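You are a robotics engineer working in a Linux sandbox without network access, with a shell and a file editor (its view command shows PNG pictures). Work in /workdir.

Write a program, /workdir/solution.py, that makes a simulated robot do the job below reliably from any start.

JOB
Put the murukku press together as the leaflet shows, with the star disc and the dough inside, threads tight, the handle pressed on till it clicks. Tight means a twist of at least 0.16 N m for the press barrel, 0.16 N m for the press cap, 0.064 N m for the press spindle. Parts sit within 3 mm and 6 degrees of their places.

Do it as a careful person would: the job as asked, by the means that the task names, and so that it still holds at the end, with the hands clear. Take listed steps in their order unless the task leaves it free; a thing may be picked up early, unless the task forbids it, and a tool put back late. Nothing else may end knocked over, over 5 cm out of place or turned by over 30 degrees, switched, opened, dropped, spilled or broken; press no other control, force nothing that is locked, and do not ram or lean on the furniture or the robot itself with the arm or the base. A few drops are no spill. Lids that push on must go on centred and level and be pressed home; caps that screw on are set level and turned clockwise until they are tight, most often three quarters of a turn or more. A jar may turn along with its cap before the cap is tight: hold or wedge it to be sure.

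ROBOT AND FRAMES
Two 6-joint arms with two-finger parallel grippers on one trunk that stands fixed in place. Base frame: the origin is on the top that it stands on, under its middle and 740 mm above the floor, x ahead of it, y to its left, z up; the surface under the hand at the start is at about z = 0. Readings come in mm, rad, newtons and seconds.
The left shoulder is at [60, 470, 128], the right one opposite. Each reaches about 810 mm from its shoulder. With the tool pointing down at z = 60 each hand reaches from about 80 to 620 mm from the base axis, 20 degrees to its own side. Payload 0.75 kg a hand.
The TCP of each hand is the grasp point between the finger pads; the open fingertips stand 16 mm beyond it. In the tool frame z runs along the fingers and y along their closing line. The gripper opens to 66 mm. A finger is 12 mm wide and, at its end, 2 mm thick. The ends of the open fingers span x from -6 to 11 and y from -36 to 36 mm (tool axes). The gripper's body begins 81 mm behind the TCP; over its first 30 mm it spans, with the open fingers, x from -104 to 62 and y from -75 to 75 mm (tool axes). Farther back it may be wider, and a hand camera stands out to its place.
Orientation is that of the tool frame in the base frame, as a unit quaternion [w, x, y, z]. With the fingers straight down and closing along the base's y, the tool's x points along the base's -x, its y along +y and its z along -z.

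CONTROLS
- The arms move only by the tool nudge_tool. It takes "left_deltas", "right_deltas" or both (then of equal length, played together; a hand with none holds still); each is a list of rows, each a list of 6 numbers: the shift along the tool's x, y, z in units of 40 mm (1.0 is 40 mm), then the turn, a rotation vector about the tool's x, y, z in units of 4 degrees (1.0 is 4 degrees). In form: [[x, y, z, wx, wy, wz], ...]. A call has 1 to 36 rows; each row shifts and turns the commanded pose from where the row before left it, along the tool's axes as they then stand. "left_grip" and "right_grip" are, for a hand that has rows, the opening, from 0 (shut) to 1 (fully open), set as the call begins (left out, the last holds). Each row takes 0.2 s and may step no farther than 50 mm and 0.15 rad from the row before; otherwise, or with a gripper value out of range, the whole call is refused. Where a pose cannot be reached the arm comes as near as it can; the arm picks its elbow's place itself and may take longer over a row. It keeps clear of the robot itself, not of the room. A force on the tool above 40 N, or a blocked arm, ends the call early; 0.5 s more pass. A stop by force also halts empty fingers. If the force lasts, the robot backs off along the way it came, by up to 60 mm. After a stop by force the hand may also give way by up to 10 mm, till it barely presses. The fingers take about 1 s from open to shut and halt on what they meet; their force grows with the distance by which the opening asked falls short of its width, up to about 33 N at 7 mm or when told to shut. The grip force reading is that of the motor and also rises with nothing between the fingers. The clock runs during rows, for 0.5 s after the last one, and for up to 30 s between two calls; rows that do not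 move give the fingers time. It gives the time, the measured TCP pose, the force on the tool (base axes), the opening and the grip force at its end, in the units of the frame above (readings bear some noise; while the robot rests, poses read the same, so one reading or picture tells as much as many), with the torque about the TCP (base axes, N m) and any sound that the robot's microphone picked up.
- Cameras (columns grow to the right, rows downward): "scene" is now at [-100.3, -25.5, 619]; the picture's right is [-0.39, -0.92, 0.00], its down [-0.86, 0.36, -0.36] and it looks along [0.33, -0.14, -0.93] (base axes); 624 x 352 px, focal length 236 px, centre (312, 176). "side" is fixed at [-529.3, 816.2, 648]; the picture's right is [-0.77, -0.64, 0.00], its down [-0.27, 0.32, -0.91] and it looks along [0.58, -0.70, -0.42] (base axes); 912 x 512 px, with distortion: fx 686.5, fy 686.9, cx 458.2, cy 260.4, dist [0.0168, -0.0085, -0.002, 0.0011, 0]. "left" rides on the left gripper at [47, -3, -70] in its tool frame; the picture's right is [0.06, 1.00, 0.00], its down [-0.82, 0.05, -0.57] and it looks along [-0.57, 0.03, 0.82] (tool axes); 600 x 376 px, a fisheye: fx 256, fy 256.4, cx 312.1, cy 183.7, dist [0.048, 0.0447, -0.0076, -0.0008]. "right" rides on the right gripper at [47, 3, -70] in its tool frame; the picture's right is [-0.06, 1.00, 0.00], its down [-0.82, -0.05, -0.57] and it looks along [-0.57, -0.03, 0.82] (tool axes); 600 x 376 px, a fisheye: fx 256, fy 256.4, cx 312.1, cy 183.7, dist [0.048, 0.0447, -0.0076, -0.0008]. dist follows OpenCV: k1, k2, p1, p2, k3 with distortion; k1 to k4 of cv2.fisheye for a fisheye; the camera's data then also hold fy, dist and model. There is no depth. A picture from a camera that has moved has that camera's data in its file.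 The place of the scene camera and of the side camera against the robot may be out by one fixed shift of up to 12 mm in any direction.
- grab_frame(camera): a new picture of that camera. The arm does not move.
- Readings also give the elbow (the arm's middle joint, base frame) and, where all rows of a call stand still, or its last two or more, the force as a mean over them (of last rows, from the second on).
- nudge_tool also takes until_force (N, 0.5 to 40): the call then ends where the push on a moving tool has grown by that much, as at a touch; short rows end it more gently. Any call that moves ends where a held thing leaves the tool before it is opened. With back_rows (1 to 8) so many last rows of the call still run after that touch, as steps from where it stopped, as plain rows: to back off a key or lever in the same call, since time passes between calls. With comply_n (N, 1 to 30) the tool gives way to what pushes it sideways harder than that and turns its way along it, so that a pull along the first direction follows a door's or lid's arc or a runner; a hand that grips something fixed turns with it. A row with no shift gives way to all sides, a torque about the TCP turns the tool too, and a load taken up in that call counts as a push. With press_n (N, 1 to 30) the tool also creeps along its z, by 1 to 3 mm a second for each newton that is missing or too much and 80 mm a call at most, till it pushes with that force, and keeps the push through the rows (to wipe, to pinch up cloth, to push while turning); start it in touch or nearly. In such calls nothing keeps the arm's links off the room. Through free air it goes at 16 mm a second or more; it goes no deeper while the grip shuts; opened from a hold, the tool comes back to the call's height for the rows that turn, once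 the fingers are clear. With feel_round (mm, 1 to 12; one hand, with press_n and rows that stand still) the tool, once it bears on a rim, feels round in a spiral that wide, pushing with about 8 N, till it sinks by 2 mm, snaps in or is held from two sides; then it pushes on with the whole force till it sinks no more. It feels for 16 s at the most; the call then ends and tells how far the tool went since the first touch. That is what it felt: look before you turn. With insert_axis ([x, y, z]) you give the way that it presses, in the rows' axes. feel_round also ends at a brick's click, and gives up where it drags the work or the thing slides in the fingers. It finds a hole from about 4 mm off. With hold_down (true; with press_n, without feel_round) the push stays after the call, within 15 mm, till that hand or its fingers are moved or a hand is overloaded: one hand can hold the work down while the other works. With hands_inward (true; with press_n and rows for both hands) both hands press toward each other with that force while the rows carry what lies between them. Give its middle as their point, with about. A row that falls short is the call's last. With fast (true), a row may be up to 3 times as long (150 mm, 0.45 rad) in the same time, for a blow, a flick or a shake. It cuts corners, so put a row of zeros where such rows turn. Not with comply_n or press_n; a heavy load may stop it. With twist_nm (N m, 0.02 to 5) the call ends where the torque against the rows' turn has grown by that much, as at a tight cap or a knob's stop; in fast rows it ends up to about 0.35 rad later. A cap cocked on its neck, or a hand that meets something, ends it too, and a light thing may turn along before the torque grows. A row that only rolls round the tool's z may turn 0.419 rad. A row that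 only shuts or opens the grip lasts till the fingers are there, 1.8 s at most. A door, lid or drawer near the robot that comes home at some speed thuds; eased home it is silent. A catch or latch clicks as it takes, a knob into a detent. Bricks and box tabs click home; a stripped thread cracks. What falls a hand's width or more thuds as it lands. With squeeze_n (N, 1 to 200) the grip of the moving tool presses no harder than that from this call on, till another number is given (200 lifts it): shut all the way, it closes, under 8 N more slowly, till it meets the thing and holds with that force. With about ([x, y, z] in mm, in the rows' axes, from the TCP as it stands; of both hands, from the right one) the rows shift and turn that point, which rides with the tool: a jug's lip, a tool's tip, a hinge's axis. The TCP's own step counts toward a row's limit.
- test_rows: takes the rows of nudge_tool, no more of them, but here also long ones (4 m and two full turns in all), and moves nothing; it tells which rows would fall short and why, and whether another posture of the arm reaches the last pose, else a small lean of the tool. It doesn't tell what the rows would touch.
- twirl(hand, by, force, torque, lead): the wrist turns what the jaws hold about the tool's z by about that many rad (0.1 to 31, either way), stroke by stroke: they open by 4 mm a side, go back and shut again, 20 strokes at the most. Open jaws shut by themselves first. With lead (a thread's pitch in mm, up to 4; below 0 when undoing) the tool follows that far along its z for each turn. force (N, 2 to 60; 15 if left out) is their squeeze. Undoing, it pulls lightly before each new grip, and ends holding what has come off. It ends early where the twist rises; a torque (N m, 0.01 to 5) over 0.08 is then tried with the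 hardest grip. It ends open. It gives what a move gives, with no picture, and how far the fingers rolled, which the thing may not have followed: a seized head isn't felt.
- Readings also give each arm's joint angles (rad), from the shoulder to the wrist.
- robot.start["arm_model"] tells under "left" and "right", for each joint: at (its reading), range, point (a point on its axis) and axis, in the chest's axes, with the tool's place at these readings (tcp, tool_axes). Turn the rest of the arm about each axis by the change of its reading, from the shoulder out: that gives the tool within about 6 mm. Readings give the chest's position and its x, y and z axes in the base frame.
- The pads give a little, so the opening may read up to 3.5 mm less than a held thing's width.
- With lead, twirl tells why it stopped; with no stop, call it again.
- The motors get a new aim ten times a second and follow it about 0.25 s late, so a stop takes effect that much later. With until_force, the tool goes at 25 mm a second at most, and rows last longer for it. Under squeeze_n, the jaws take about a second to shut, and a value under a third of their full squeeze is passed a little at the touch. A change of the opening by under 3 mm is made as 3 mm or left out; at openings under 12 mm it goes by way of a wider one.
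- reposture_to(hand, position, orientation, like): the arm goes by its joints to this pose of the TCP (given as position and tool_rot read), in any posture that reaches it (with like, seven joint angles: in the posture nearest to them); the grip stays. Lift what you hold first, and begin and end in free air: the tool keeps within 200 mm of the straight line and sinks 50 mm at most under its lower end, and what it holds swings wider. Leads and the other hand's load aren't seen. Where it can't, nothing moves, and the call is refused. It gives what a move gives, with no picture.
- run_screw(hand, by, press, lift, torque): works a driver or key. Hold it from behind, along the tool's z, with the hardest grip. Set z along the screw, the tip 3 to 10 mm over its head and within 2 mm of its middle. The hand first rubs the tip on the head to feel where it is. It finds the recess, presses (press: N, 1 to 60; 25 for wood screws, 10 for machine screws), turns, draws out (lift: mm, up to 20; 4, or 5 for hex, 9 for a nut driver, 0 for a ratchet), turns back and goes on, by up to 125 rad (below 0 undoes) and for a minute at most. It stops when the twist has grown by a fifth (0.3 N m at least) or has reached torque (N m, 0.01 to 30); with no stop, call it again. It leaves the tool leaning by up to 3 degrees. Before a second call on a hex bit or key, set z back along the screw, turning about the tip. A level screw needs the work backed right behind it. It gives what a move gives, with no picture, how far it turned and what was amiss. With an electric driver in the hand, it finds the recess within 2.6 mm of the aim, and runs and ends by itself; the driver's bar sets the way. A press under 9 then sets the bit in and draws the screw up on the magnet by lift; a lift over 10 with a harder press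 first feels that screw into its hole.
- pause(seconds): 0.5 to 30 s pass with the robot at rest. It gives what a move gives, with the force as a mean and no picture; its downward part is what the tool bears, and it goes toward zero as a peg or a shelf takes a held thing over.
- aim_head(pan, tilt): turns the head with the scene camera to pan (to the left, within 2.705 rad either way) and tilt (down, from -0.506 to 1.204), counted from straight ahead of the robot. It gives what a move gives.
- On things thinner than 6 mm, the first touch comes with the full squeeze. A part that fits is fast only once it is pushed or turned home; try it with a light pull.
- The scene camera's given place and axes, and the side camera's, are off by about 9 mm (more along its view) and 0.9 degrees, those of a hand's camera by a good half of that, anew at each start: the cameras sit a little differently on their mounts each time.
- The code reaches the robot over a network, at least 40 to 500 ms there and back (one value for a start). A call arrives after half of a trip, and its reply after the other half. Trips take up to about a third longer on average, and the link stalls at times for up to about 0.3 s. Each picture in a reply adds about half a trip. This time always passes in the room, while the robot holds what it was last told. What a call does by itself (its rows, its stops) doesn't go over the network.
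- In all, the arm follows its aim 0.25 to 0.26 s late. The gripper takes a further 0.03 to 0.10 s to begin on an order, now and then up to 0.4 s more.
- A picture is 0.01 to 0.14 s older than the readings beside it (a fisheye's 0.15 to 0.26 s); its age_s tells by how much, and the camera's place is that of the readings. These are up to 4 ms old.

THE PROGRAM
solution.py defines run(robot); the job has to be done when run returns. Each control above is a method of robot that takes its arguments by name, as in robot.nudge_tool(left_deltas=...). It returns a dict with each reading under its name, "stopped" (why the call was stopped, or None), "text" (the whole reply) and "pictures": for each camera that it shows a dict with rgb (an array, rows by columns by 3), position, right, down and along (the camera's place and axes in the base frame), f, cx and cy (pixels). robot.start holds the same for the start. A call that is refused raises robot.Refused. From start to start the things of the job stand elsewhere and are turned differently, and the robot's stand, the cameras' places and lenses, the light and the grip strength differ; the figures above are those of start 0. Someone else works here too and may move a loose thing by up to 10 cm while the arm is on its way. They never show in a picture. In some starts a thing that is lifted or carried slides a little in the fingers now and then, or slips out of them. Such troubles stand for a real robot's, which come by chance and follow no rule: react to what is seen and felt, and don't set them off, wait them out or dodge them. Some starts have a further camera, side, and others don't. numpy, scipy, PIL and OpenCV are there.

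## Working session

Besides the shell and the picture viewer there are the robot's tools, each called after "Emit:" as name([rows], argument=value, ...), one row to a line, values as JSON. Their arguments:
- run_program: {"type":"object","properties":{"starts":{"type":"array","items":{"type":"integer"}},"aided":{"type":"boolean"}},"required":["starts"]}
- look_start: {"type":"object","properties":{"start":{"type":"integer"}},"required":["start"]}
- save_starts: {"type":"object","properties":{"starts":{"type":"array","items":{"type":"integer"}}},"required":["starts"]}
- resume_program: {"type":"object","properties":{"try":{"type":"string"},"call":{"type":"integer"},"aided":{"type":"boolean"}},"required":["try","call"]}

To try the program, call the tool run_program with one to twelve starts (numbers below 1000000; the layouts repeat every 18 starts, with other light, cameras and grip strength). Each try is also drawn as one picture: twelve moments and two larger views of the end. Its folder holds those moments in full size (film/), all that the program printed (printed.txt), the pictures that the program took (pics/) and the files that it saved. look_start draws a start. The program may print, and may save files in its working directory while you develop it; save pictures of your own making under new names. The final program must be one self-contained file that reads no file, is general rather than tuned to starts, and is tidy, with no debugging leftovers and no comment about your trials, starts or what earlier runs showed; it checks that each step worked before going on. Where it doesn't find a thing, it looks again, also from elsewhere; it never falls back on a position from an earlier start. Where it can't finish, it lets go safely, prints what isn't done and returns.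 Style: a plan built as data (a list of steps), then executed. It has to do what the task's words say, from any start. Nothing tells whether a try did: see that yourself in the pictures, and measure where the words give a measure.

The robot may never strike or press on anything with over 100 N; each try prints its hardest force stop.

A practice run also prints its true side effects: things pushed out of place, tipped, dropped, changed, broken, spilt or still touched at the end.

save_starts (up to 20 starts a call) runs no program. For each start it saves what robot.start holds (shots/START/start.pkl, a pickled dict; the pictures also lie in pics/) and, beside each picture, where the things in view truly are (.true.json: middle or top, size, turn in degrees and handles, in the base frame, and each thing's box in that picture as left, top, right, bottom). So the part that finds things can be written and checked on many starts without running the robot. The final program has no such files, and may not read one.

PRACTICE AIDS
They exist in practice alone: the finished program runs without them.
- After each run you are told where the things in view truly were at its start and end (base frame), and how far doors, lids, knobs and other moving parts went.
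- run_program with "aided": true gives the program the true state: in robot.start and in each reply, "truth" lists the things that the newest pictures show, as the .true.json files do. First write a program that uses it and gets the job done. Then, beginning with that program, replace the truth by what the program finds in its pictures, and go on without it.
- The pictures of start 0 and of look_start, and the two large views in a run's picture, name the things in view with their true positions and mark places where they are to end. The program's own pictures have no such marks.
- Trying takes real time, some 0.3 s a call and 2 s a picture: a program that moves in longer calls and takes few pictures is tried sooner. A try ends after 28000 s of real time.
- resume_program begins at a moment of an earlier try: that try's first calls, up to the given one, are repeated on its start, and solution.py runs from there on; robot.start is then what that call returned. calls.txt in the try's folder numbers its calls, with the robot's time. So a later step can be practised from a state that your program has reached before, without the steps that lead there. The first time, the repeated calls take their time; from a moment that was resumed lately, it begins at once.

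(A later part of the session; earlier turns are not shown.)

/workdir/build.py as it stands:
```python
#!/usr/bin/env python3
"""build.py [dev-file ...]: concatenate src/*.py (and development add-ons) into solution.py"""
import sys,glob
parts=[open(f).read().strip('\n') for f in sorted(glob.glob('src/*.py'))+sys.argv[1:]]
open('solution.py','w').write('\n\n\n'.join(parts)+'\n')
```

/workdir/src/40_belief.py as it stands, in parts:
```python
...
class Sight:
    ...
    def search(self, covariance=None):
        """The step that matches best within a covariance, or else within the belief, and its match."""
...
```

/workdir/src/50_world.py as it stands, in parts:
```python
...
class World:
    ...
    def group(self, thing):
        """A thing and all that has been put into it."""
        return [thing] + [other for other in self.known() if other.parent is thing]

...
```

Emit:
run_program(starts=[156,157,158,159,160,161,162,163,164,165], aided=true)

```text
start 156: the program ran to its end; ended at 1035 s after 500 calls; force stops 0; side effects: none; picture: runs/084_start156/film.png
truly, at the start (base frame, mm): press foot ring middle [128.0, -20.0, 12.0], turned -54.0 degrees; star disc middle [7.0, 208.0, 28.0], turned -94.0 degrees; roll of dough middle [167.0, 305.0, 40.0], turned -91.0 degrees; press piston middle [-74.0, -104.0, 16.0], turned -104.0 degrees; press barrel middle [206.0, 176.0, 53.0], turned -78.0 degrees; press cap middle [-3.0, -304.0, 13.0], turned -120.0 degrees; press spindle middle [199.0, -159.0, 63.0], turned -119.0 degrees; press handle middle [143.0, -259.0, 28.0], turned -119.0 degrees; murukku press leaflet middle [416.0, -52.0, 133.0], turned -102.0 degrees; spindle holder middle [162.0, -224.0, 19.0], turned -119.0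 degrees; steel saucer middle [167.0, 305.0, 6.0], turned -91.0 degrees; ribbon disc middle [2.0, 125.0, 28.0], turned -94.0 degrees; fine-hole disc middle [12.0, 291.0, 28.0], turned -94.0 degrees; disc holder middle [7.0, 208.0, 13.0], turned -94.0 degrees
truly, at the end (base frame, mm): press foot ring middle [119.0, -22.0, 12.0], turned -61.0 degrees; star disc middle [120.0, -23.0, 6.0], turned -53.0 degrees; roll of dough middle [120.0, -24.0, 42.0], turned -139.0 degrees; press piston middle [120.0, -23.0, 93.0], turned 135.0 degrees; press barrel middle [119.0, -22.0, 60.0], turned -96.0 degrees; press cap middle [119.0, -22.0, 115.0], turned -6.0 degrees; press spindle middle [119.0, -22.0, 160.0], turned 34.0 degrees; press handle middle [119.0, -22.0, 213.0], turned -60.0 degrees; spindle holder middle [162.0, -225.0, 19.0], turned -119.0 degrees; steel saucer middle [167.0, 305.0, 6.0], turned -91.0 degrees; fine-hole disc middle [12.0, 291.0, 28.0], turned -94.0 degrees; disc holder middle [7.0, 208.0, 13.0], turned -94.0 degrees; ribbon disc middle [2.0, 125.0, 28.0], turned -94.0 degrees; murukku press leaflet middle [416.0, -52.0, 133.0], turned -102.0 degrees
@340 set the spindle into the cap: the spindle slipped out of the right hand
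@500 The press is assembled.

start 157: the program ran to its end; ended at 1329 s after 563 calls; force stops 0; side effects: none; picture: runs/084_start157/film.png
truly, at the start (base frame, mm): press foot ring middle [169.0, 73.0, 12.0], turned -102.0 degrees; star disc middle [-21.0, 226.0, 28.0], turned -84.0 degrees; roll of dough middle [246.0, 301.0, 40.0], turned -103.0 degrees; press piston middle [-24.0, -90.0, 16.0], turned -110.0 degrees; press barrel middle [105.0, 241.0, 53.0], turned -105.0 degrees; press cap middle [-21.0, -201.0, 13.0], turned -77.0 degrees; press spindle middle [189.0, -138.0, 63.0], turned -89.0 degrees; press handle middle [191.0, -253.0, 28.0], turned -89.0 degrees; steel saucer middle [246.0, 301.0, 6.0], turned -103.0 degrees; spindle holder middle [190.0, -213.0, 19.0], turned -89.0 degrees; murukku press leaflet middle [411.0, -70.0, 133.0], turned -100.0 degrees
truly, at the end (base frame, mm): press foot ring middle [125.0, 0.0, 12.0], turned -111.0 degrees; star disc middle [125.0, 0.0, 6.0], turned -69.0 degrees; roll of dough middle [126.0, 1.0, 42.0], turned -129.0 degrees; press piston middle [125.0, 0.0, 93.0], turned 131.0 degrees; press barrel middle [125.0, 0.0, 60.0], turned -108.0 degrees; press cap middle [125.0, 0.0, 115.0], turned 21.0 degrees; press spindle middle [125.0, 0.0, 160.0], turned 85.0 degrees; press handle middle [125.0, 0.0, 214.0], turned -111.0 degrees; steel saucer middle [246.0, 301.0, 6.0], turned -103.0 degrees; spindle holder middle [189.0, -214.0, 19.0], turned -89.0 degrees; fine-hole disc middle [-29.0, 309.0, 28.0], turned -84.0 degrees; disc holder middle [-21.0, 226.0, 13.0], turned -84.0 degrees; ribbon disc middle [-13.0, 144.0, 28.0], turned -84.0 degrees; murukku press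 leaflet middle [411.0, -70.0, 133.0], turned -100.0 degrees
@314 set the cap onto the barrel: the cap slipped out of the right hand
@563 The press is assembled.

start 158: the program ran to its end; ended at 1177 s after 543 calls; force stops 0; side effects: none; picture: runs/084_start158/film.png
truly, at the start (base frame, mm): press foot ring middle [143.0, 78.0, 12.0], turned -75.0 degrees; star disc middle [29.0, 229.0, 28.0], turned -87.0 degrees; roll of dough middle [231.0, 350.0, 40.0], turned -105.0 degrees; press piston middle [20.0, -100.0, 16.0], turned -65.0 degrees; press barrel middle [222.0, 223.0, 53.0], turned -67.0 degrees; press cap middle [31.0, -232.0, 13.0], turned -127.0 degrees; press spindle middle [145.0, -99.0, 63.0], turned -94.0 degrees; press handle middle [136.0, -214.0, 28.0], turned -94.0 degrees; steel saucer middle [231.0, 350.0, 6.0], turned -105.0 degrees; fine-hole disc middle [25.0, 312.0, 28.0], turned -87.0 degrees; murukku press leaflet middle [426.0, -81.0, 133.0], turned -107.0 degrees; disc holder middle [29.0, 229.0, 13.0], turned -87.0 degrees; spindle holder middle [139.0, -174.0, 19.0], turned -94.0 degrees
truly, at the end (base frame, mm): press foot ring middle [116.0, 8.0, 12.0], turned -87.0 degrees; star disc middle [117.0, 7.0, 6.0], turned -70.0 degrees; roll of dough middle [116.0, 7.0, 42.0], turned -161.0 degrees; press piston middle [117.0, 8.0, 93.0], turned -55.0 degrees; press barrel middle [116.0, 8.0, 60.0], turned -121.0 degrees; press cap middle [116.0, 8.0, 115.0], turned -22.0 degrees; press spindle middle [116.0, 8.0, 160.0], turned 45.0 degrees; press handle middle [116.0, 8.0, 214.0], turned -86.0 degrees; fine-hole disc middle [25.0, 312.0, 28.0], turned -87.0 degrees; spindle holder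 middle [138.0, -179.0, 19.0], turned -94.0 degrees; steel saucer middle [231.0, 350.0, 6.0], turned -105.0 degrees; disc holder middle [29.0, 229.0, 13.0], turned -87.0 degrees; ribbon disc middle [34.0, 146.0, 28.0], turned -87.0 degrees; murukku press leaflet middle [426.0, -81.0, 133.0], turned -107.0 degrees
@543 The press is assembled.

start 159: the program ran to its end; ended at 1152 s after 504 calls; force stops 0; side effects: none; picture: runs/084_start159/film.png
truly, at the start (base frame, mm): press foot ring middle [127.0, 33.0, 12.0], turned -99.0 degrees; star disc middle [-8.0, 238.0, 28.0], turned -80.0 degrees; roll of dough middle [225.0, 325.0, 40.0], turned -71.0 degrees; press piston middle [-32.0, -91.0, 16.0], turned -109.0 degrees; press barrel middle [224.0, 168.0, 53.0], turned -78.0 degrees; press cap middle [116.0, -144.0, 13.0], turned -94.0 degrees; press spindle middle [244.0, -10.0, 63.0], turned -83.0 degrees; press handle middle [257.0, -124.0, 28.0], turned -83.0 degrees; steel saucer middle [225.0, 325.0, 6.0], turned -71.0 degrees; murukku press leaflet middle [435.0, 108.0, 133.0], turned -88.0 degrees; fine-hole disc middle [-21.0, 320.0, 28.0], turned -80.0 degrees
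truly, at the end (base frame, mm): press foot ring middle [102.0, -25.0, 12.0], turned 77.0 degrees; star disc middle [103.0, -25.0, 6.0], turned -57.0 degrees; roll of dough middle [103.0, -24.0, 42.0], turned -124.0 degrees; press piston middle [101.0, -25.0, 93.0], turned 37.0 degrees; press barrel middle [102.0, -25.0, 60.0], turned -121.0 degrees; press cap middle [102.0, -25.0, 115.0], turned 70.0 degrees; press spindle middle [102.0, -25.0, 160.0], turned 90.0 degrees; press handle middle [102.0, -25.0, 214.0], turned -103.0 degrees; steel saucer middle [225.0, 325.0, 6.0], turned -71.0 degrees; fine-hole disc middle [-21.0, 320.0, 28.0], turned -80.0 degrees; spindle holder middle [252.0, -84.0, 19.0], turned -83.0 degrees; disc holder middle [-8.0, 238.0, 13.0], turned -80.0 degrees; ribbon disc middle [6.0, 156.0, 28.0], turned -80.0 degrees; murukku press leaflet middle [435.0, 108.0, 133.0], turned -88.0 degrees
@20 stand the ring where both hands reach it: the ring is not where it was
@504 The press is assembled.

start 160: the program ran to its end; ended at 984 s after 481 calls; force stops 0; side effects: none; picture: runs/084_start160/film.png
truly, at the start (base frame, mm): press foot ring middle [172.0, -61.0, 12.0], turned -102.0 degrees; star disc middle [9.0, 209.0, 28.0], turned -75.0 degrees; roll of dough middle [255.0, 292.0, 40.0], turned -87.0 degrees; press piston middle [-10.0, -133.0, 16.0], turned -77.0 degrees; press barrel middle [216.0, 133.0, 53.0], turned -58.0 degrees; press cap middle [123.0, -190.0, 13.0], turned -71.0 degrees; press spindle middle [228.0, -214.0, 63.0], turned -74.0 degrees; press handle middle [259.0, -325.0, 28.0], turned -74.0 degrees; murukku press leaflet middle [437.0, 4.0, 133.0], turned -90.0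 degrees; steel saucer middle [255.0, 292.0, 6.0], turned -87.0 degrees; spindle holder middle [248.0, -286.0, 19.0], turned -74.0 degrees; ribbon disc middle [31.0, 129.0, 28.0], turned -75.0 degrees; disc holder middle [9.0, 209.0, 13.0], turned -75.0 degrees; fine-hole disc middle [-13.0, 289.0, 28.0], turned -75.0 degrees
truly, at the end (base frame, mm): press foot ring middle [160.0, -33.0, 12.0], turned -111.0 degrees; star disc middle [160.0, -32.0, 6.0], turned -54.0 degrees; roll of dough middle [161.0, -32.0, 42.0], turned -106.0 degrees; press piston middle [160.0, -33.0, 93.0], turned -66.0 degrees; press barrel middle [160.0, -33.0, 60.0], turned -81.0 degrees; press cap middle [160.0, -33.0, 115.0], turned 128.0 degrees; press spindle middle [160.0, -33.0, 160.0], turned 106.0 degrees; press handle middle [160.0, -33.0, 213.0], turned -111.0 degrees; spindle holder middle [247.0, -288.0, 19.0], turned -75.0 degrees; steel saucer middle [255.0, 292.0, 6.0], turned -87.0 degrees; fine-hole disc middle [-13.0, 289.0, 28.0], turned -75.0 degrees; disc holder middle [9.0, 209.0, 13.0], turned -75.0 degrees; ribbon disc middle [31.0, 129.0, 28.0], turned -75.0 degrees; murukku press leaflet middle [437.0, 4.0, 133.0], turned -90.0 degrees
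@481 The press is assembled.

start 161: the program ran to its end; ended at 1168 s after 502 calls; force stops 0; side effects: none; picture: runs/084_start161/film.png
truly, at the start (base frame, mm): press foot ring middle [160.0, 57.0, 12.0], turned -97.0 degrees; star disc middle [6.0, 237.0, 28.0], turned -88.0 degrees; roll of dough middle [217.0, 403.0, 40.0], turned -70.0 degrees; press piston middle [127.0, -53.0, 16.0], turned -84.0 degrees; press barrel middle [161.0, 212.0, 53.0], turned -73.0 degrees; press cap middle [43.0, -238.0, 13.0], turned -64.0 degrees; press spindle middle [238.0, -164.0, 63.0], turned -109.0 degrees; press handle middle [200.0, -273.0, 28.0], turned -109.0 degrees; steel saucer middle [217.0, 403.0, 6.0], turned -70.0 degrees; murukku press leaflet middle [456.0, 140.0, 133.0], turned -103.0 degrees; spindle holder middle [213.0, -235.0, 19.0], turned -109.0 degrees; fine-hole disc middle [3.0, 320.0, 28.0], turned -88.0 degrees
truly, at the end (base frame, mm): press foot ring middle [188.0, -14.0, 12.0], turned -114.0 degrees; star disc middle [188.0, -14.0, 6.0], turned -79.0 degrees; roll of dough middle [187.0, -14.0, 42.0], turned -156.0 degrees; press piston middle [187.0, -14.0, 93.0], turned -50.0 degrees; press barrel middle [188.0, -14.0, 60.0], turned -99.0 degrees; press cap middle [188.0, -14.0, 115.0], turned 80.0 degrees; press spindle middle [188.0, -14.0, 160.0], turned 54.0 degrees; press handle middle [188.0, -14.0, 214.0], turned -115.0 degrees; spindle holder middle [213.0, -236.0, 19.0], turned -109.0 degrees; fine-hole disc middle [3.0, 320.0, 28.0], turned -88.0 degrees; steel saucer middle [217.0, 403.0, 6.0], turned -70.0 degrees; disc holder middle [6.0, 237.0, 13.0], turned -88.0 degrees; ribbon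 disc middle [8.0, 154.0, 28.0], turned -88.0 degrees; murukku press leaflet middle [456.0, 140.0, 133.0], turned -103.0 degrees
@502 The press is assembled.

start 162: the program ran to its end; ended at 964 s after 469 calls; force stops 0; side effects: none; picture: runs/084_start162/film.png
truly, at the start (base frame, mm): press foot ring middle [119.0, -76.0, 12.0], turned -119.0 degrees; star disc middle [66.0, 207.0, 28.0], turned -91.0 degrees; roll of dough middle [239.0, 274.0, 40.0], turned -86.0 degrees; press piston middle [68.0, -217.0, 16.0], turned -105.0 degrees; press barrel middle [179.0, 141.0, 53.0], turned -104.0 degrees; press cap middle [6.0, -296.0, 13.0], turned -81.0 degrees; press spindle middle [261.0, -247.0, 63.0], turned -103.0 degrees; press handle middle [235.0, -359.0, 28.0], turned -103.0 degrees; murukku press leaflet middle [423.0, 54.0, 133.0], turned -90.0 degrees; spindle holder middle [244.0, -320.0, 19.0], turned -103.0 degrees; steel saucer middle [239.0, 274.0, 6.0], turned -86.0 degrees; ribbon disc middle [65.0, 124.0, 28.0], turned -91.0 degrees; disc holder middle [66.0, 207.0, 13.0], turned -91.0 degrees; fine-hole disc middle [68.0, 290.0, 28.0], turned -91.0 degrees
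truly, at the end (base frame, mm): press foot ring middle [102.0, -33.0, 12.0], turned -156.0 degrees; star disc middle [101.0, -34.0, 6.0], turned -69.0 degrees; roll of dough middle [102.0, -34.0, 42.0], turned -150.0 degrees; press piston middle [102.0, -34.0, 93.0], turned -111.0 degrees; press barrel middle [102.0, -33.0, 60.0], turned -122.0 degrees; press cap middle [102.0, -33.0, 115.0], turned 55.0 degrees; press spindle middle [102.0, -33.0, 160.0], turned 90.0 degrees; press handle middle [102.0, -33.0, 214.0], turned -158.0 degrees; fine-hole disc middle [68.0, 290.0, 28.0], turned -91.0 degrees; steel saucer middle [239.0, 274.0, 6.0], turned -86.0 degrees; disc holder middle [66.0, 207.0, 13.0], turned -91.0 degrees; spindle holder middle [243.0, -322.0, 19.0], turned -103.0 degrees; ribbon disc middle [65.0, 124.0, 28.0], turned -91.0 degrees; murukku press leaflet middle [423.0, 54.0, 133.0], turned -90.0 degrees
@469 The press is assembled.

start 163: the program ran to its end; ended at 1162 s after 507 calls; force stops 0; side effects: none; picture: runs/084_start163/film.png
truly, at the start (base frame, mm): press foot ring middle [113.0, -11.0, 12.0], turned -106.0 degrees; star disc middle [30.0, 237.0, 28.0], turned -95.0 degrees; roll of dough middle [325.0, 174.0, 40.0], turned -81.0 degrees; press piston middle [40.0, -187.0, 16.0], turned -79.0 degrees; press barrel middle [223.0, 17.0, 53.0], turned -96.0 degrees; press cap middle [67.0, -269.0, 13.0], turned -88.0 degrees; press spindle middle [159.0, -195.0, 63.0], turned -78.0 degrees; press handle middle [183.0, -308.0, 28.0], turned -78.0 degrees; murukku press leaflet middle [416.0, -160.0, 133.0], turned -96.0 degrees; steel saucer middle [325.0, 174.0, 6.0], turned -81.0 degrees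; spindle holder middle [174.0, -268.0, 19.0], turned -78.0 degrees; ribbon disc middle [23.0, 154.0, 28.0], turned -95.0 degrees; disc holder middle [30.0, 237.0, 13.0], turned -95.0 degrees; fine-hole disc middle [37.0, 319.0, 28.0], turned -95.0 degrees
truly, at the end (base frame, mm): press foot ring middle [106.0, -13.0, 12.0], turned -122.0 degrees; star disc middle [107.0, -13.0, 6.0], turned 21.0 degrees; roll of dough middle [107.0, -14.0, 42.0], turned -93.0 degrees; press piston middle [106.0, -13.0, 93.0], turned -99.0 degrees; press barrel middle [106.0, -13.0, 60.0], turned -117.0 degrees; press cap middle [106.0, -13.0, 115.0], turned -7.0 degrees; press spindle middle [106.0, -13.0, 160.0], turned 71.0 degrees; press handle middle [106.0, -13.0, 214.0], turned -122.0 degrees; spindle holder middle [174.0, -269.0, 19.0], turned -78.0 degrees; fine-hole disc middle [37.0, 319.0, 28.0], turned -95.0 degrees; disc holder middle [30.0, 237.0, 13.0], turned -95.0 degrees; steel saucer middle [325.0, 174.0, 6.0], turned -81.0 degrees; murukku press leaflet middle [416.0, -160.0, 133.0], turned -96.0 degrees; ribbon disc middle [23.0, 154.0, 28.0], turned -95.0 degrees
@163 put the dough into the barrel: the dough slipped out of the left hand
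@261 set the cap onto the barrel: the cap slipped out of the right hand
@507 The press is assembled.

start 164: the program ran to its end; ended at 1118 s after 536 calls; force stops 0; side effects: none; picture: runs/084_start164/film.png
truly, at the start (base frame, mm): press foot ring middle [133.0, -65.0, 12.0], turned -95.0 degrees; star disc middle [-16.0, 236.0, 28.0], turned -84.0 degrees; roll of dough middle [285.0, 164.0, 40.0], turned -80.0 degrees; press piston middle [-72.0, -80.0, 16.0], turned -114.0 degrees; press barrel middle [84.0, 66.0, 53.0], turned -84.0 degrees; press cap middle [63.0, -304.0, 13.0], turned -97.0 degrees; press spindle middle [206.0, -186.0, 63.0], turned -98.0 degrees; press handle middle [189.0, -300.0, 28.0], turned -98.0 degrees; murukku press leaflet middle [406.0, -158.0, 133.0], turned -82.0 degrees; steel saucer middle [285.0, 164.0, 6.0], turned -80.0 degrees; spindle holder middle [195.0, -260.0, 19.0], turned -98.0 degrees; ribbon disc middle [-7.0, 154.0, 28.0], turned -84.0 degrees; disc holder middle [-16.0, 236.0, 13.0], turned -84.0 degrees
truly, at the end (base frame, mm): press foot ring middle [105.0, -21.0, 12.0], turned -115.0 degrees; star disc middle [105.0, -22.0, 6.0], turned -30.0 degrees; roll of dough middle [106.0, -23.0, 42.0], turned -147.0 degrees; press piston middle [105.0, -22.0, 93.0], turned 78.0 degrees; press barrel middle [105.0, -21.0, 60.0], turned -82.0 degrees; press cap middle [105.0, -21.0, 115.0], turned 40.0 degrees; press spindle middle [105.0, -21.0, 160.0], turned 66.0 degrees; press handle middle [105.0, -21.0, 214.0], turned -115.0 degrees; spindle holder middle [195.0, -261.0, 19.0], turned -99.0 degrees; fine-hole disc middle [-24.0, 319.0, 28.0], turned -84.0 degrees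; disc holder middle [-16.0, 236.0, 13.0], turned -84.0 degrees; ribbon disc middle [-7.0, 154.0, 28.0], turned -84.0 degrees; steel saucer middle [285.0, 164.0, 6.0], turned -80.0 degrees; murukku press leaflet middle [406.0, -158.0, 133.0], turned -82.0 degrees
@536 The press is assembled.

start 165: the program ran to its end; ended at 1123 s after 547 calls; force stops 0; side effects: none; picture: runs/084_start165/film.png
truly, at the start (base frame, mm): press foot ring middle [128.0, -50.0, 12.0], turned -119.0 degrees; star disc middle [-23.0, 195.0, 28.0], turned -93.0 degrees; roll of dough middle [250.0, 226.0, 40.0], turned -81.0 degrees; press piston middle [14.0, -170.0, 16.0], turned -53.0 degrees; press barrel middle [246.0, 67.0, 53.0], turned -115.0 degrees; press cap middle [65.0, -296.0, 13.0], turned -79.0 degrees; press spindle middle [203.0, -189.0, 63.0], turned -65.0 degrees; press handle middle [251.0, -293.0, 28.0], turned -65.0 degrees; murukku press leaflet middle [461.0, -68.0, 133.0], turned -97.0 degrees; steel saucer middle [250.0, 226.0, 6.0], turned -81.0 degrees; spindle holder middle [234.0, -257.0, 19.0], turned -65.0 degrees; fine-hole disc middle [-18.0, 278.0, 28.0], turned -93.0 degrees; disc holder middle [-23.0, 195.0, 13.0], turned -93.0 degrees; ribbon disc middle [-28.0, 112.0, 28.0], turned -93.0 degrees
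truly, at the end (base frame, mm): press foot ring middle [122.0, -32.0, 12.0], turned -131.0 degrees; star disc middle [121.0, -33.0, 6.0], turned -74.0 degrees; roll of dough middle [122.0, -33.0, 42.0], turned -145.0 degrees; press piston middle [121.0, -32.0, 93.0], turned -92.0 degrees; press barrel middle [122.0, -32.0, 60.0], turned -142.0 degrees; press cap middle [122.0, -32.0, 115.0], turned 71.0 degrees; press spindle middle [122.0, -32.0, 160.0], turned 161.0 degrees; press handle middle [122.0, -32.0, 214.0], turned -132.0 degrees; spindle holder middle [233.0, -259.0, 19.0], turned -64.0 degrees; steel saucer middle [250.0, 226.0, 6.0], turned -81.0 degrees; fine-hole disc middle [-18.0, 278.0, 28.0], turned -93.0 degrees; disc holder middle [-23.0, 195.0, 13.0], turned -93.0 degrees; ribbon disc middle [-28.0, 112.0, 28.0], turned -93.0 degrees; murukku press leaflet middle [461.0, -68.0, 133.0], turned -97.0 degrees
@229 put the piston onto the dough: the piston is not where it was
@375 set the spindle into the cap: the spindle slipped out of the right hand
@547 The press is assembled.
```

```bash
cd /workdir && grep -h -m2 "torque" runs/084_start160/calls.log | cut -c1-330; python3 - <<'E'
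import re,glob
for f in sorted(glob.glob('/workdir/runs/084_*/calls.log')):
    step=None; last={}; turned={}; snap=False
    for l in open(f):
        m=re.search(r'STEP (.*) t=',l)
        if m: step=m.group(1)
        if 'snap' in l: snap=True
        if step and step.startswith('tighten') and 'torque' in l:
            t=re.search(r't=\[([^]]*)\]',l); g=re.search(r'([\d.]+) N m',l)
            last[step.split()[-1]]=(t.group(1).split(',')[2], g and g.group(1))
        m=re.search(r'tighten (\w+) est.*turned=([\d.]+)',l)
        if m: turned[m.group(1)]=round(float(m.group(2))/6.283,2)
    print(f.split('/')[-2],last,turned,snap)
E
```

```text
169 nudge {right: 36, twist_nm: 0.25} t=337.5 p=[155.3,-44.8,109.1] f=[-0.5,2.2,3.6] t=[-0.35,0.04,0.01] w=49.1 g=29.0 stopped in row 14 (right hand): the torque grew by the amount asked; the commanded pose is now the measured one
345 nudge {right: 36, twist_nm: 0.25} t=688.0 p=[155.2,-43.7,125.8] f=[-0.2,0.5,1.8] t=[-0.23,0.01,-0.1] w=58.4 g=28.7 stopped in row 22 (right hand): the torque grew by the amount asked; the commanded pose is now the measured one
084_start156 {'barrel': ('-0.13', None), 'cap': ('-0.11', None), 'spindle': ('-0.1', None)} {} True
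084_start157 {'barrel': ('-0.13', None), 'cap': ('-0.08', None), 'spindle': ('-0.18', None)} {} True
084_start158 {'barrel': ('-0.13', None), 'cap': ('-0.13', None), 'spindle': ('-0.14', None)} {} True
084_start159 {'barrel': ('-0.14', None), 'cap': ('-0.05', None), 'spindle': ('-0.14', None)} {} True
084_start160 {'barrel': ('0.01', None), 'cap': ('-0.1', None), 'spindle': ('-0.11', None)} {} True
084_start161 {'barrel': ('-0.07', None), 'cap': ('-0.05', None), 'spindle': ('-0.13', None)} {} True
084_start162 {'barrel': ('-0.11', None), 'cap': ('-0.08', None), 'spindle': ('-0.17', None)} {} True
084_start163 {'barrel': ('-0.03', None), 'cap': ('-0.14', None), 'spindle': ('-0.1', None)} {} True
084_start164 {'barrel': ('-0.11', None), 'cap': ('-0.12', None), 'spindle': ('-0.12', None)} {} True
084_start165 {'barrel': ('-0.1', None), 'cap': ('-0.07', None), 'spindle': ('-0.16', None)} {} True
```

```bash
cd /workdir && ./build.py && python3 -c "import solution" && wc -l solution.py && awk 'length>120' solution.py; grep -n -i -E "truth|open\(|pickle|imwrite|/workdir|debug|TODO|trial|start [0-9]|run [0-9]" solution.py; grep -n "print(" solution.py; sed -n 1,45p solution.py; python3 -m pyflakes solution.py 2>&1 | head; md5sum solution.py
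```

```text
2686 solution.py
2370:        print("The dough may stand off the barrel's middle.")
2673:            print(f"{title}: {trouble}")
2684:            print("Not done:", "; ".join(title for title, *_ in PLAN[number:]))
2686:    print("The press is assembled.")
"""Assemble the murukku press: ring, star disc, barrel, dough, piston, cap, spindle, handle.

The joint readings are some degrees off, so one filter estimates the arms' errors, the cameras'
mounts and the poses of all things from the outlines that the pictures show. The job itself is
the list PLAN at the end of this file. Units are mm, rad and N; z points up.
"""
import contextlib
import functools
import itertools
import types
import typing

import cv2
import numpy as np
from scipy.linalg import block_diag
from scipy.optimize import linprog
from scipy.spatial.transform import Rotation

DEG = np.pi / 180
EX, EY, EZ = np.eye(3)
SIDE = {"left": 1, "right": -1}


class Failed(Exception):
    """A step did not work out."""


# ---------------------------------------------------------------------------------------------
# Geometry
# ---------------------------------------------------------------------------------------------

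def rot(vector):
    return cv2.Rodrigues(np.array(vector, float).reshape(3, 1))[0]


def rotvec(matrix):
    return Rotation.from_matrix(matrix).as_rotvec()


def norm(v):
    return np.linalg.norm(v, axis=-1)


def unit(v):
    return v / (norm(v)[..., None] + 1e-12)
python3.13: No module named pyflakes
1b5a8da91993e9e4b01503d79c961539  solution.py
```

```bash
cd /workdir && python3 - <<'E'
import re,glob
for f in sorted(glob.glob('/workdir/runs/084_*/calls.log')):
    out={}; stop=None
    for l in open(f):
        if 'twist_nm' in l: stop=re.search(r'twist_nm: ([\d.]+)',l).group(1) if 'torque grew' in l else None
        m=re.search(r'stroke (\w+) est.*turned=([\d.]+)',l)
        if m: out[m.group(1)]=f'{float(m.group(2))/6.283:.2f} turns, stop {stop}'
    print(f.split('/')[-2],out,'crack' in open(f).read())
E
```

```text
084_start156 {'barrel': '2.01 turns, stop 0.25', 'cap': '2.04 turns, stop 0.25', 'spindle': '2.99 turns, stop 0.11'} False
084_start157 {'barrel': '1.99 turns, stop 0.25', 'cap': '2.00 turns, stop 0.25', 'spindle': '3.01 turns, stop 0.11'} False
084_start158 {'barrel': '2.05 turns, stop 0.25', 'cap': '2.01 turns, stop 0.25', 'spindle': '3.04 turns, stop 0.11'} False
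084_start159 {'barrel': '2.03 turns, stop 0.25', 'cap': '2.05 turns, stop 0.25', 'spindle': '3.00 turns, stop 0.11'} False
084_start160 {'barrel': '2.00 turns, stop 0.25', 'cap': '2.03 turns, stop 0.25', 'spindle': '3.01 turns, stop 0.11'} False
084_start161 {'barrel': '2.00 turns, stop 0.25', 'cap': '2.00 turns, stop 0.25', 'spindle': '3.00 turns, stop 0.11'} False
084_start162 {'barrel': '2.00 turns, stop 0.25', 'cap': '2.00 turns, stop 0.25', 'spindle': '3.00 turns, stop 0.11'} False
084_start163 {'barrel': '2.01 turns, stop 0.25', 'cap': '1.99 turns, stop 0.25', 'spindle': '3.04 turns, stop 0.11'} False
084_start164 {'barrel': '2.01 turns, stop 0.25', 'cap': '2.02 turns, stop 0.25', 'spindle': '3.04 turns, stop 0.11'} False
084_start165 {'barrel': '2.02 turns, stop 0.25', 'cap': '2.00 turns, stop 0.25', 'spindle': '3.02 turns, stop 0.11'} False
```

Emit:
run_program(starts=[2000,2001,2002,2003,2004,2005,2006,2007,2008,2009])

```text
start 2000: the program ran to its end; ended at 1172 s after 507 calls; force stops 0; side effects: none; picture: runs/085_start2000/film.png
truly, at the start (base frame, mm): press foot ring middle [133.0, -65.0, 12.0], turned -95.0 degrees; star disc middle [-15.0, 236.0, 28.0], turned -84.0 degrees; roll of dough middle [285.0, 163.0, 40.0], turned -80.0 degrees; press piston middle [-72.0, -80.0, 16.0], turned -114.0 degrees; press barrel middle [84.0, 66.0, 53.0], turned -84.0 degrees; press cap middle [63.0, -304.0, 13.0], turned -98.0 degrees; press spindle middle [206.0, -186.0, 63.0], turned -98.0 degrees; press handle middle [189.0, -300.0, 28.0], turned -98.0 degrees; steel saucer middle [285.0, 163.0, 6.0], turned -80.0 degrees; murukku press leaflet middle [406.0, -158.0, 133.0], turned -82.0 degrees; spindle holder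 middle [195.0, -260.0, 19.0], turned -98.0 degrees; ribbon disc middle [-7.0, 154.0, 28.0], turned -84.0 degrees; disc holder middle [-15.0, 236.0, 13.0], turned -84.0 degrees
truly, at the end (base frame, mm): press foot ring middle [117.0, -43.0, 12.0], turned -119.0 degrees; star disc middle [117.0, -43.0, 6.0], turned -79.0 degrees; roll of dough middle [116.0, -43.0, 42.0], turned -102.0 degrees; press piston middle [117.0, -43.0, 93.0], turned 114.0 degrees; press barrel middle [117.0, -43.0, 60.0], turned -91.0 degrees; press cap middle [117.0, -43.0, 115.0], turned 36.0 degrees; press spindle middle [117.0, -43.0, 160.0], turned 74.0 degrees; press handle middle [117.0, -43.0, 214.0], turned -120.0 degrees; spindle holder middle [194.0, -260.0, 19.0], turned -99.0 degrees; steel saucer middle [285.0, 163.0, 6.0], turned -80.0 degrees; murukku press leaflet middle [406.0, -158.0, 133.0], turned -82.0 degrees; fine-hole disc middle [-24.0, 319.0, 28.0], turned -84.0 degrees; disc holder middle [-15.0, 236.0, 13.0], turned -84.0 degrees; ribbon disc middle [-7.0, 154.0, 28.0], turned -84.0 degrees
put the piston onto the dough: no clear way for the right hand to [ 78.  -7. 171.]
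set the cap onto the barrel: the cap is not where it was
The press is assembled.

start 2001: the program ran to its end; ended at 1123 s after 495 calls; force stops 0; side effects: none; picture: runs/085_start2001/film.png
truly, at the start (base frame, mm): press foot ring middle [128.0, -50.0, 12.0], turned -119.0 degrees; star disc middle [-23.0, 195.0, 28.0], turned -93.0 degrees; roll of dough middle [249.0, 226.0, 40.0], turned -81.0 degrees; press piston middle [14.0, -170.0, 16.0], turned -53.0 degrees; press barrel middle [246.0, 67.0, 53.0], turned -115.0 degrees; press cap middle [66.0, -296.0, 13.0], turned -79.0 degrees; press spindle middle [203.0, -189.0, 63.0], turned -65.0 degrees; press handle middle [251.0, -293.0, 28.0], turned -65.0 degrees; murukku press leaflet middle [461.0, -68.0, 133.0], turned -97.0 degrees; steel saucer middle [249.0, 226.0, 6.0], turned -81.0 degrees; spindle holder middle [235.0, -257.0, 19.0], turned -65.0 degrees; ribbon disc middle [-28.0, 112.0, 28.0], turned -93.0 degrees; disc holder middle [-23.0, 195.0, 13.0], turned -93.0 degrees; fine-hole disc middle [-18.0, 278.0, 28.0], turned -93.0 degrees
truly, at the end (base frame, mm): press foot ring middle [123.0, -36.0, 12.0], turned -128.0 degrees; star disc middle [123.0, -36.0, 6.0], turned -71.0 degrees; roll of dough middle [123.0, -37.0, 42.0], turned -141.0 degrees; press piston middle [124.0, -37.0, 93.0], turned -72.0 degrees; press barrel middle [123.0, -36.0, 60.0], turned -139.0 degrees; press cap middle [123.0, -36.0, 115.0], turned 75.0 degrees; press spindle middle [123.0, -36.0, 160.0], turned 104.0 degrees; press handle middle [123.0, -36.0, 214.0], turned -128.0 degrees; spindle holder middle [234.0, -258.0, 19.0], turned -65.0 degrees; steel saucer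 middle [249.0, 226.0, 6.0], turned -81.0 degrees; fine-hole disc middle [-18.0, 278.0, 28.0], turned -93.0 degrees; disc holder middle [-23.0, 195.0, 13.0], turned -93.0 degrees; ribbon disc middle [-28.0, 112.0, 28.0], turned -93.0 degrees; murukku press leaflet middle [461.0, -68.0, 133.0], turned -97.0 degrees
The press is assembled.

start 2002: the program ran to its end; ended at 1050 s after 500 calls; force stops 0; side effects: none; picture: runs/085_start2002/film.png
truly, at the start (base frame, mm): press foot ring middle [185.0, -57.0, 12.0], turned -95.0 degrees; star disc middle [34.0, 225.0, 28.0], turned -70.0 degrees; roll of dough middle [221.0, 305.0, 40.0], turned -75.0 degrees; press piston middle [54.0, -99.0, 16.0], turned -81.0 degrees; press barrel middle [202.0, 116.0, 53.0], turned -98.0 degrees; press cap middle [-37.0, -284.0, 13.0], turned -77.0 degrees; press spindle middle [248.0, -217.0, 63.0], turned -119.0 degrees; press handle middle [192.0, -317.0, 28.0], turned -119.0 degrees; murukku press leaflet middle [447.0, 79.0, 133.0], turned -81.0 degrees; steel saucer middle [221.0, 305.0, 6.0], turned -75.0 degrees; spindle holder middle [211.0, -282.0, 19.0], turned -119.0 degrees; ribbon disc middle [63.0, 148.0, 28.0], turned -70.0 degrees; disc holder middle [34.0, 225.0, 13.0], turned -70.0 degrees; fine-hole disc middle [5.0, 303.0, 28.0], turned -70.0 degrees
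truly, at the end (base frame, mm): press foot ring middle [162.0, -21.0, 12.0], turned -120.0 degrees; star disc middle [161.0, -22.0, 6.0], turned -65.0 degrees; roll of dough middle [160.0, -22.0, 42.0], turned -107.0 degrees; press piston middle [161.0, -21.0, 93.0], turned -107.0 degrees; press barrel middle [162.0, -21.0, 60.0], turned -137.0 degrees; press cap middle [162.0, -21.0, 115.0], turned 8.0 degrees; press spindle middle [162.0, -21.0, 160.0], turned 59.0 degrees; press handle middle [162.0, -21.0, 213.0], turned -121.0 degrees; spindle holder middle [211.0, -283.0, 19.0], turned -119.0 degrees; steel saucer middle [221.0, 305.0, 6.0], turned -75.0 degrees; fine-hole disc middle [5.0, 303.0, 28.0], turned -70.0 degrees; ribbon disc middle [63.0, 148.0, 28.0], turned -70.0 degrees; disc holder middle [34.0, 225.0, 13.0], turned -70.0 degrees; murukku press leaflet middle [447.0, 79.0, 133.0], turned -81.0 degrees
The press is assembled.

start 2003: the program ran to its end; ended at 1053 s after 459 calls; force stops 0; side effects: none; picture: runs/085_start2003/film.png
truly, at the start (base frame, mm): press foot ring middle [183.0, -13.0, 12.0], turned -96.0 degrees; star disc middle [-18.0, 197.0, 28.0], turned -83.0 degrees; roll of dough middle [170.0, 299.0, 40.0], turned -117.0 degrees; press piston middle [76.0, -54.0, 16.0], turned -98.0 degrees; press barrel middle [221.0, 130.0, 53.0], turned -79.0 degrees; press cap middle [8.0, -241.0, 13.0], turned -61.0 degrees; press spindle middle [214.0, -138.0, 63.0], turned -89.0 degrees; press handle middle [216.0, -253.0, 28.0], turned -89.0 degrees; murukku press leaflet middle [432.0, -117.0, 133.0], turned -105.0 degrees; spindle holder middle [215.0, -213.0, 19.0], turned -89.0 degrees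; steel saucer middle [170.0, 299.0, 6.0], turned -117.0 degrees; ribbon disc middle [-8.0, 114.0, 28.0], turned -83.0 degrees; fine-hole disc middle [-27.0, 279.0, 28.0], turned -83.0 degrees; disc holder middle [-18.0, 197.0, 13.0], turned -83.0 degrees
truly, at the end (base frame, mm): press foot ring middle [171.0, -9.0, 12.0], turned -108.0 degrees; star disc middle [171.0, -9.0, 6.0], turned -67.0 degrees; roll of dough middle [170.0, -9.0, 42.0], turned -140.0 degrees; press piston middle [171.0, -9.0, 93.0], turned 143.0 degrees; press barrel middle [171.0, -9.0, 60.0], turned -104.0 degrees; press cap middle [171.0, -9.0, 115.0], turned 61.0 degrees; press spindle middle [171.0, -9.0, 160.0], turned 75.0 degrees; press handle middle [171.0, -9.0, 213.0], turned -107.0 degrees; steel saucer middle [170.0, 299.0, 6.0], turned -117.0 degrees; spindle holder middle [215.0, -213.0, 19.0], turned -89.0 degrees; fine-hole disc middle [-27.0, 279.0, 28.0], turned -83.0 degrees; disc holder middle [-18.0, 197.0, 13.0], turned -83.0 degrees; ribbon disc middle [-8.0, 114.0, 28.0], turned -83.0 degrees; murukku press leaflet middle [432.0, -117.0, 133.0], turned -105.0 degrees
The press is assembled.

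start 2004: the simulator could not run this start; take another

start 2005: the program ran to its end; ended at 1273 s after 524 calls; force stops 0; side effects: none; picture: runs/085_start2005/film.png
truly, at the start (base frame, mm): press foot ring middle [111.0, -32.0, 12.0], turned -115.0 degrees; star disc middle [-32.0, 216.0, 28.0], turned -100.0 degrees; roll of dough middle [272.0, 318.0, 40.0], turned -103.0 degrees; press piston middle [-9.0, -157.0, 16.0], turned -120.0 degrees; press barrel middle [80.0, 126.0, 53.0], turned -85.0 degrees; press cap middle [-4.0, -250.0, 13.0], turned -113.0 degrees; press spindle middle [123.0, -159.0, 63.0], turned -98.0 degrees; press handle middle [108.0, -273.0, 28.0], turned -98.0 degrees; murukku press leaflet middle [304.0, -102.0, 133.0], turned -90.0 degrees; steel saucer middle [272.0, 318.0, 6.0], turned -103.0 degrees; spindle holder middle [113.0, -233.0, 19.0], turned -98.0 degrees; fine-hole disc middle [-17.0, 297.0, 28.0], turned -100.0 degrees; ribbon disc middle [-46.0, 134.0, 28.0], turned -100.0 degrees; disc holder middle [-32.0, 216.0, 13.0], turned -100.0 degrees
truly, at the end (base frame, mm): press foot ring middle [106.0, -33.0, 12.0], turned -92.0 degrees; star disc middle [106.0, -33.0, 6.0], turned -76.0 degrees; roll of dough middle [106.0, -33.0, 42.0], turned -173.0 degrees; press piston middle [105.0, -33.0, 93.0], turned -145.0 degrees; press barrel middle [106.0, -33.0, 60.0], turned -101.0 degrees; press cap middle [106.0, -33.0, 115.0], turned 19.0 degrees; press spindle middle [106.0, -33.0, 160.0], turned 78.0 degrees; press handle middle [106.0, -33.0, 214.0], turned -92.0 degrees; spindle holder middle [113.0, -234.0, 19.0], turned -97.0 degrees; steel saucer middle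 [272.0, 318.0, 6.0], turned -103.0 degrees; fine-hole disc middle [-17.0, 297.0, 28.0], turned -100.0 degrees; murukku press leaflet middle [304.0, -102.0, 133.0], turned -90.0 degrees; disc holder middle [-32.0, 216.0, 13.0], turned -100.0 degrees; ribbon disc middle [-46.0, 134.0, 28.0], turned -100.0 degrees
The press is assembled.

start 2006: the program ran to its end; ended at 954 s after 443 calls; force stops 0; side effects: none; picture: runs/085_start2006/film.png
truly, at the start (base frame, mm): press foot ring middle [114.0, -23.0, 12.0], turned -101.0 degrees; star disc middle [22.0, 217.0, 28.0], turned -117.0 degrees; roll of dough middle [225.0, 286.0, 40.0], turned -75.0 degrees; press piston middle [-17.0, -161.0, 16.0], turned -96.0 degrees; press barrel middle [229.0, 112.0, 53.0], turned -91.0 degrees; press cap middle [-8.0, -288.0, 13.0], turned -62.0 degrees; press spindle middle [259.0, -150.0, 63.0], turned -96.0 degrees; press handle middle [248.0, -265.0, 28.0], turned -96.0 degrees; murukku press leaflet middle [465.0, -6.0, 133.0], turned -102.0 degrees; steel saucer middle [225.0, 286.0, 6.0], turned -75.0 degrees; spindle holder middle [252.0, -225.0, 19.0], turned -96.0 degrees; fine-hole disc middle [59.0, 292.0, 28.0], turned -117.0 degrees; disc holder middle [22.0, 217.0, 13.0], turned -117.0 degrees; ribbon disc middle [-15.0, 143.0, 28.0], turned -117.0 degrees
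truly, at the end (base frame, mm): press foot ring middle [106.0, -27.0, 12.0], turned -108.0 degrees; star disc middle [107.0, -27.0, 6.0], turned -67.0 degrees; roll of dough middle [106.0, -28.0, 42.0], turned -124.0 degrees; press piston middle [107.0, -27.0, 93.0], turned -131.0 degrees; press barrel middle [106.0, -27.0, 60.0], turned -114.0 degrees; press cap middle [106.0, -27.0, 115.0], turned 73.0 degrees; press spindle middle [106.0, -27.0, 160.0], turned 77.0 degrees; press handle middle [106.0, -27.0, 214.0], turned -109.0 degrees; fine-hole disc middle [59.0, 292.0, 28.0], turned -117.0 degrees; steel saucer middle [225.0, 286.0, 6.0], turned -75.0 degrees; spindle holder middle [252.0, -225.0, 19.0], turned -96.0 degrees; disc holder middle [22.0, 217.0, 13.0], turned -117.0 degrees; ribbon disc middle [-15.0, 143.0, 28.0], turned -117.0 degrees; murukku press leaflet middle [465.0, -6.0, 133.0], turned -102.0 degrees
The press is assembled.

start 2007: the program ran to its end; ended at 1140 s after 527 calls; force stops 0; side effects: none; picture: runs/085_start2007/film.png
truly, at the start (base frame, mm): press foot ring middle [176.0, -45.0, 12.0], turned -98.0 degrees; star disc middle [68.0, 202.0, 28.0], turned -91.0 degrees; roll of dough middle [203.0, 308.0, 40.0], turned -87.0 degrees; press piston middle [-10.0, -218.0, 16.0], turned -92.0 degrees; press barrel middle [213.0, 99.0, 53.0], turned -108.0 degrees; press cap middle [39.0, -300.0, 13.0], turned -60.0 degrees; press spindle middle [211.0, -174.0, 63.0], turned -100.0 degrees; press handle middle [190.0, -287.0, 28.0], turned -100.0 degrees; murukku press leaflet middle [445.0, 36.0, 133.0], turned -79.0 degrees; spindle holder middle [198.0, -247.0, 19.0], turned -100.0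 degrees; steel saucer middle [203.0, 308.0, 6.0], turned -87.0 degrees; ribbon disc middle [67.0, 119.0, 28.0], turned -91.0 degrees; fine-hole disc middle [69.0, 285.0, 28.0], turned -91.0 degrees; disc holder middle [68.0, 202.0, 13.0], turned -91.0 degrees
truly, at the end (base frame, mm): press foot ring middle [144.0, -41.0, 12.0], turned -121.0 degrees; star disc middle [144.0, -41.0, 6.0], turned -100.0 degrees; roll of dough middle [144.0, -42.0, 42.0], turned -100.0 degrees; press piston middle [145.0, -42.0, 93.0], turned -118.0 degrees; press barrel middle [144.0, -41.0, 60.0], turned -142.0 degrees; press cap middle [144.0, -41.0, 115.0], turned 77.0 degrees; press spindle middle [144.0, -41.0, 160.0], turned 69.0 degrees; press handle middle [144.0, -41.0, 214.0], turned -121.0 degrees; steel saucer middle [203.0, 308.0, 6.0], turned -87.0 degrees; spindle holder middle [197.0, -248.0, 19.0], turned -100.0 degrees; fine-hole disc middle [69.0, 285.0, 28.0], turned -91.0 degrees; disc holder middle [68.0, 202.0, 13.0], turned -91.0 degrees; ribbon disc middle [67.0, 119.0, 28.0], turned -91.0 degrees; murukku press leaflet middle [445.0, 36.0, 133.0], turned -79.0 degrees
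put the piston onto the dough: the piston is not where it was
The press is assembled.

start 2008: the program ran to its end; ended at 1030 s after 498 calls; force stops 0; side effects: none; picture: runs/085_start2008/film.png
truly, at the start (base frame, mm): press foot ring middle [188.0, 62.0, 12.0], turned -105.0 degrees; star disc middle [29.0, 210.0, 28.0], turned -81.0 degrees; roll of dough middle [323.0, 367.0, 40.0], turned -119.0 degrees; press piston middle [98.0, -90.0, 16.0], turned -120.0 degrees; press barrel middle [209.0, 195.0, 53.0], turned -83.0 degrees; press cap middle [-39.0, -184.0, 13.0], turned -93.0 degrees; press spindle middle [219.0, -72.0, 63.0], turned -102.0 degrees; press handle middle [196.0, -185.0, 28.0], turned -102.0 degrees; murukku press leaflet middle [414.0, 23.0, 133.0], turned -96.0 degrees; steel saucer middle [323.0, 367.0, 6.0], turned -119.0 degrees; spindle holder middle [204.0, -146.0, 19.0], turned -102.0 degrees; ribbon disc middle [42.0, 128.0, 28.0], turned -81.0 degrees; fine-hole disc middle [16.0, 292.0, 28.0], turned -81.0 degrees; disc holder middle [29.0, 210.0, 13.0], turned -81.0 degrees
truly, at the end (base frame, mm): press foot ring middle [121.0, 3.0, 12.0], turned -124.0 degrees; star disc middle [120.0, 3.0, 6.0], turned -71.0 degrees; roll of dough middle [120.0, 4.0, 42.0], turned 172.0 degrees; press piston middle [121.0, 2.0, 93.0], turned -131.0 degrees; press barrel middle [121.0, 3.0, 60.0], turned -132.0 degrees; press cap middle [121.0, 3.0, 115.0], turned 35.0 degrees; press spindle middle [121.0, 3.0, 160.0], turned 49.0 degrees; press handle middle [121.0, 3.0, 213.0], turned 55.0 degrees; fine-hole disc middle [16.0, 292.0, 28.0], turned -81.0 degrees; spindle holder middle [203.0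, -147.0, 19.0], turned -102.0 degrees; disc holder middle [29.0, 210.0, 13.0], turned -81.0 degrees; ribbon disc middle [42.0, 128.0, 28.0], turned -81.0 degrees; steel saucer middle [323.0, 367.0, 6.0], turned -119.0 degrees; murukku press leaflet middle [414.0, 23.0, 133.0], turned -96.0 degrees
The press is assembled.

start 2009: the program ran to its end; ended at 1044 s after 504 calls; force stops 0; side effects: none; picture: runs/085_start2009/film.png
truly, at the start (base frame, mm): press foot ring middle [158.0, -60.0, 12.0], turned -87.0 degrees; star disc middle [30.0, 230.0, 28.0], turned -91.0 degrees; roll of dough middle [281.0, 225.0, 40.0], turned -61.0 degrees; press piston middle [16.0, -155.0, 16.0], turned -115.0 degrees; press barrel middle [209.0, 74.0, 53.0], turned -66.0 degrees; press cap middle [-8.0, -297.0, 13.0], turned -78.0 degrees; press spindle middle [206.0, -201.0, 63.0], turned -103.0 degrees; press handle middle [179.0, -313.0, 28.0], turned -103.0 degrees; murukku press leaflet middle [427.0, -145.0, 133.0], turned -87.0 degrees; steel saucer middle [281.0, 225.0, 6.0], turned -61.0 degrees; spindle holder middle [189.0, -274.0, 19.0], turned -103.0 degrees; ribbon disc middle [29.0, 147.0, 28.0], turned -91.0 degrees; disc holder middle [30.0, 230.0, 13.0], turned -91.0 degrees; fine-hole disc middle [32.0, 313.0, 28.0], turned -91.0 degrees
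truly, at the end (base frame, mm): press foot ring middle [142.0, -26.0, 12.0], turned 73.0 degrees; star disc middle [142.0, -26.0, 6.0], turned -78.0 degrees; roll of dough middle [142.0, -27.0, 42.0], turned -133.0 degrees; press piston middle [142.0, -27.0, 93.0], turned -155.0 degrees; press barrel middle [142.0, -26.0, 60.0], turned -85.0 degrees; press cap middle [142.0, -26.0, 115.0], turned 43.0 degrees; press spindle middle [142.0, -26.0, 160.0], turned 73.0 degrees; press handle middle [142.0, -26.0, 213.0], turned -107.0 degrees; spindle holder middle [188.0, -275.0, 19.0], turned -103.0 degrees; fine-hole disc middle [32.0, 313.0, 28.0], turned -91.0 degrees; disc holder middle [30.0, 230.0, 13.0], turned -91.0 degrees; steel saucer middle [281.0, 225.0, 6.0], turned -61.0 degrees; ribbon disc middle [29.0, 147.0, 28.0], turned -91.0 degrees; murukku press leaflet middle [427.0, -145.0, 133.0], turned -87.0 degrees
The press is assembled.
```

```bash
cd /workdir && md5sum solution.py && wc -l solution.py
```

```text
1b5a8da91993e9e4b01503d79c961539  solution.py
2686 solution.py
```

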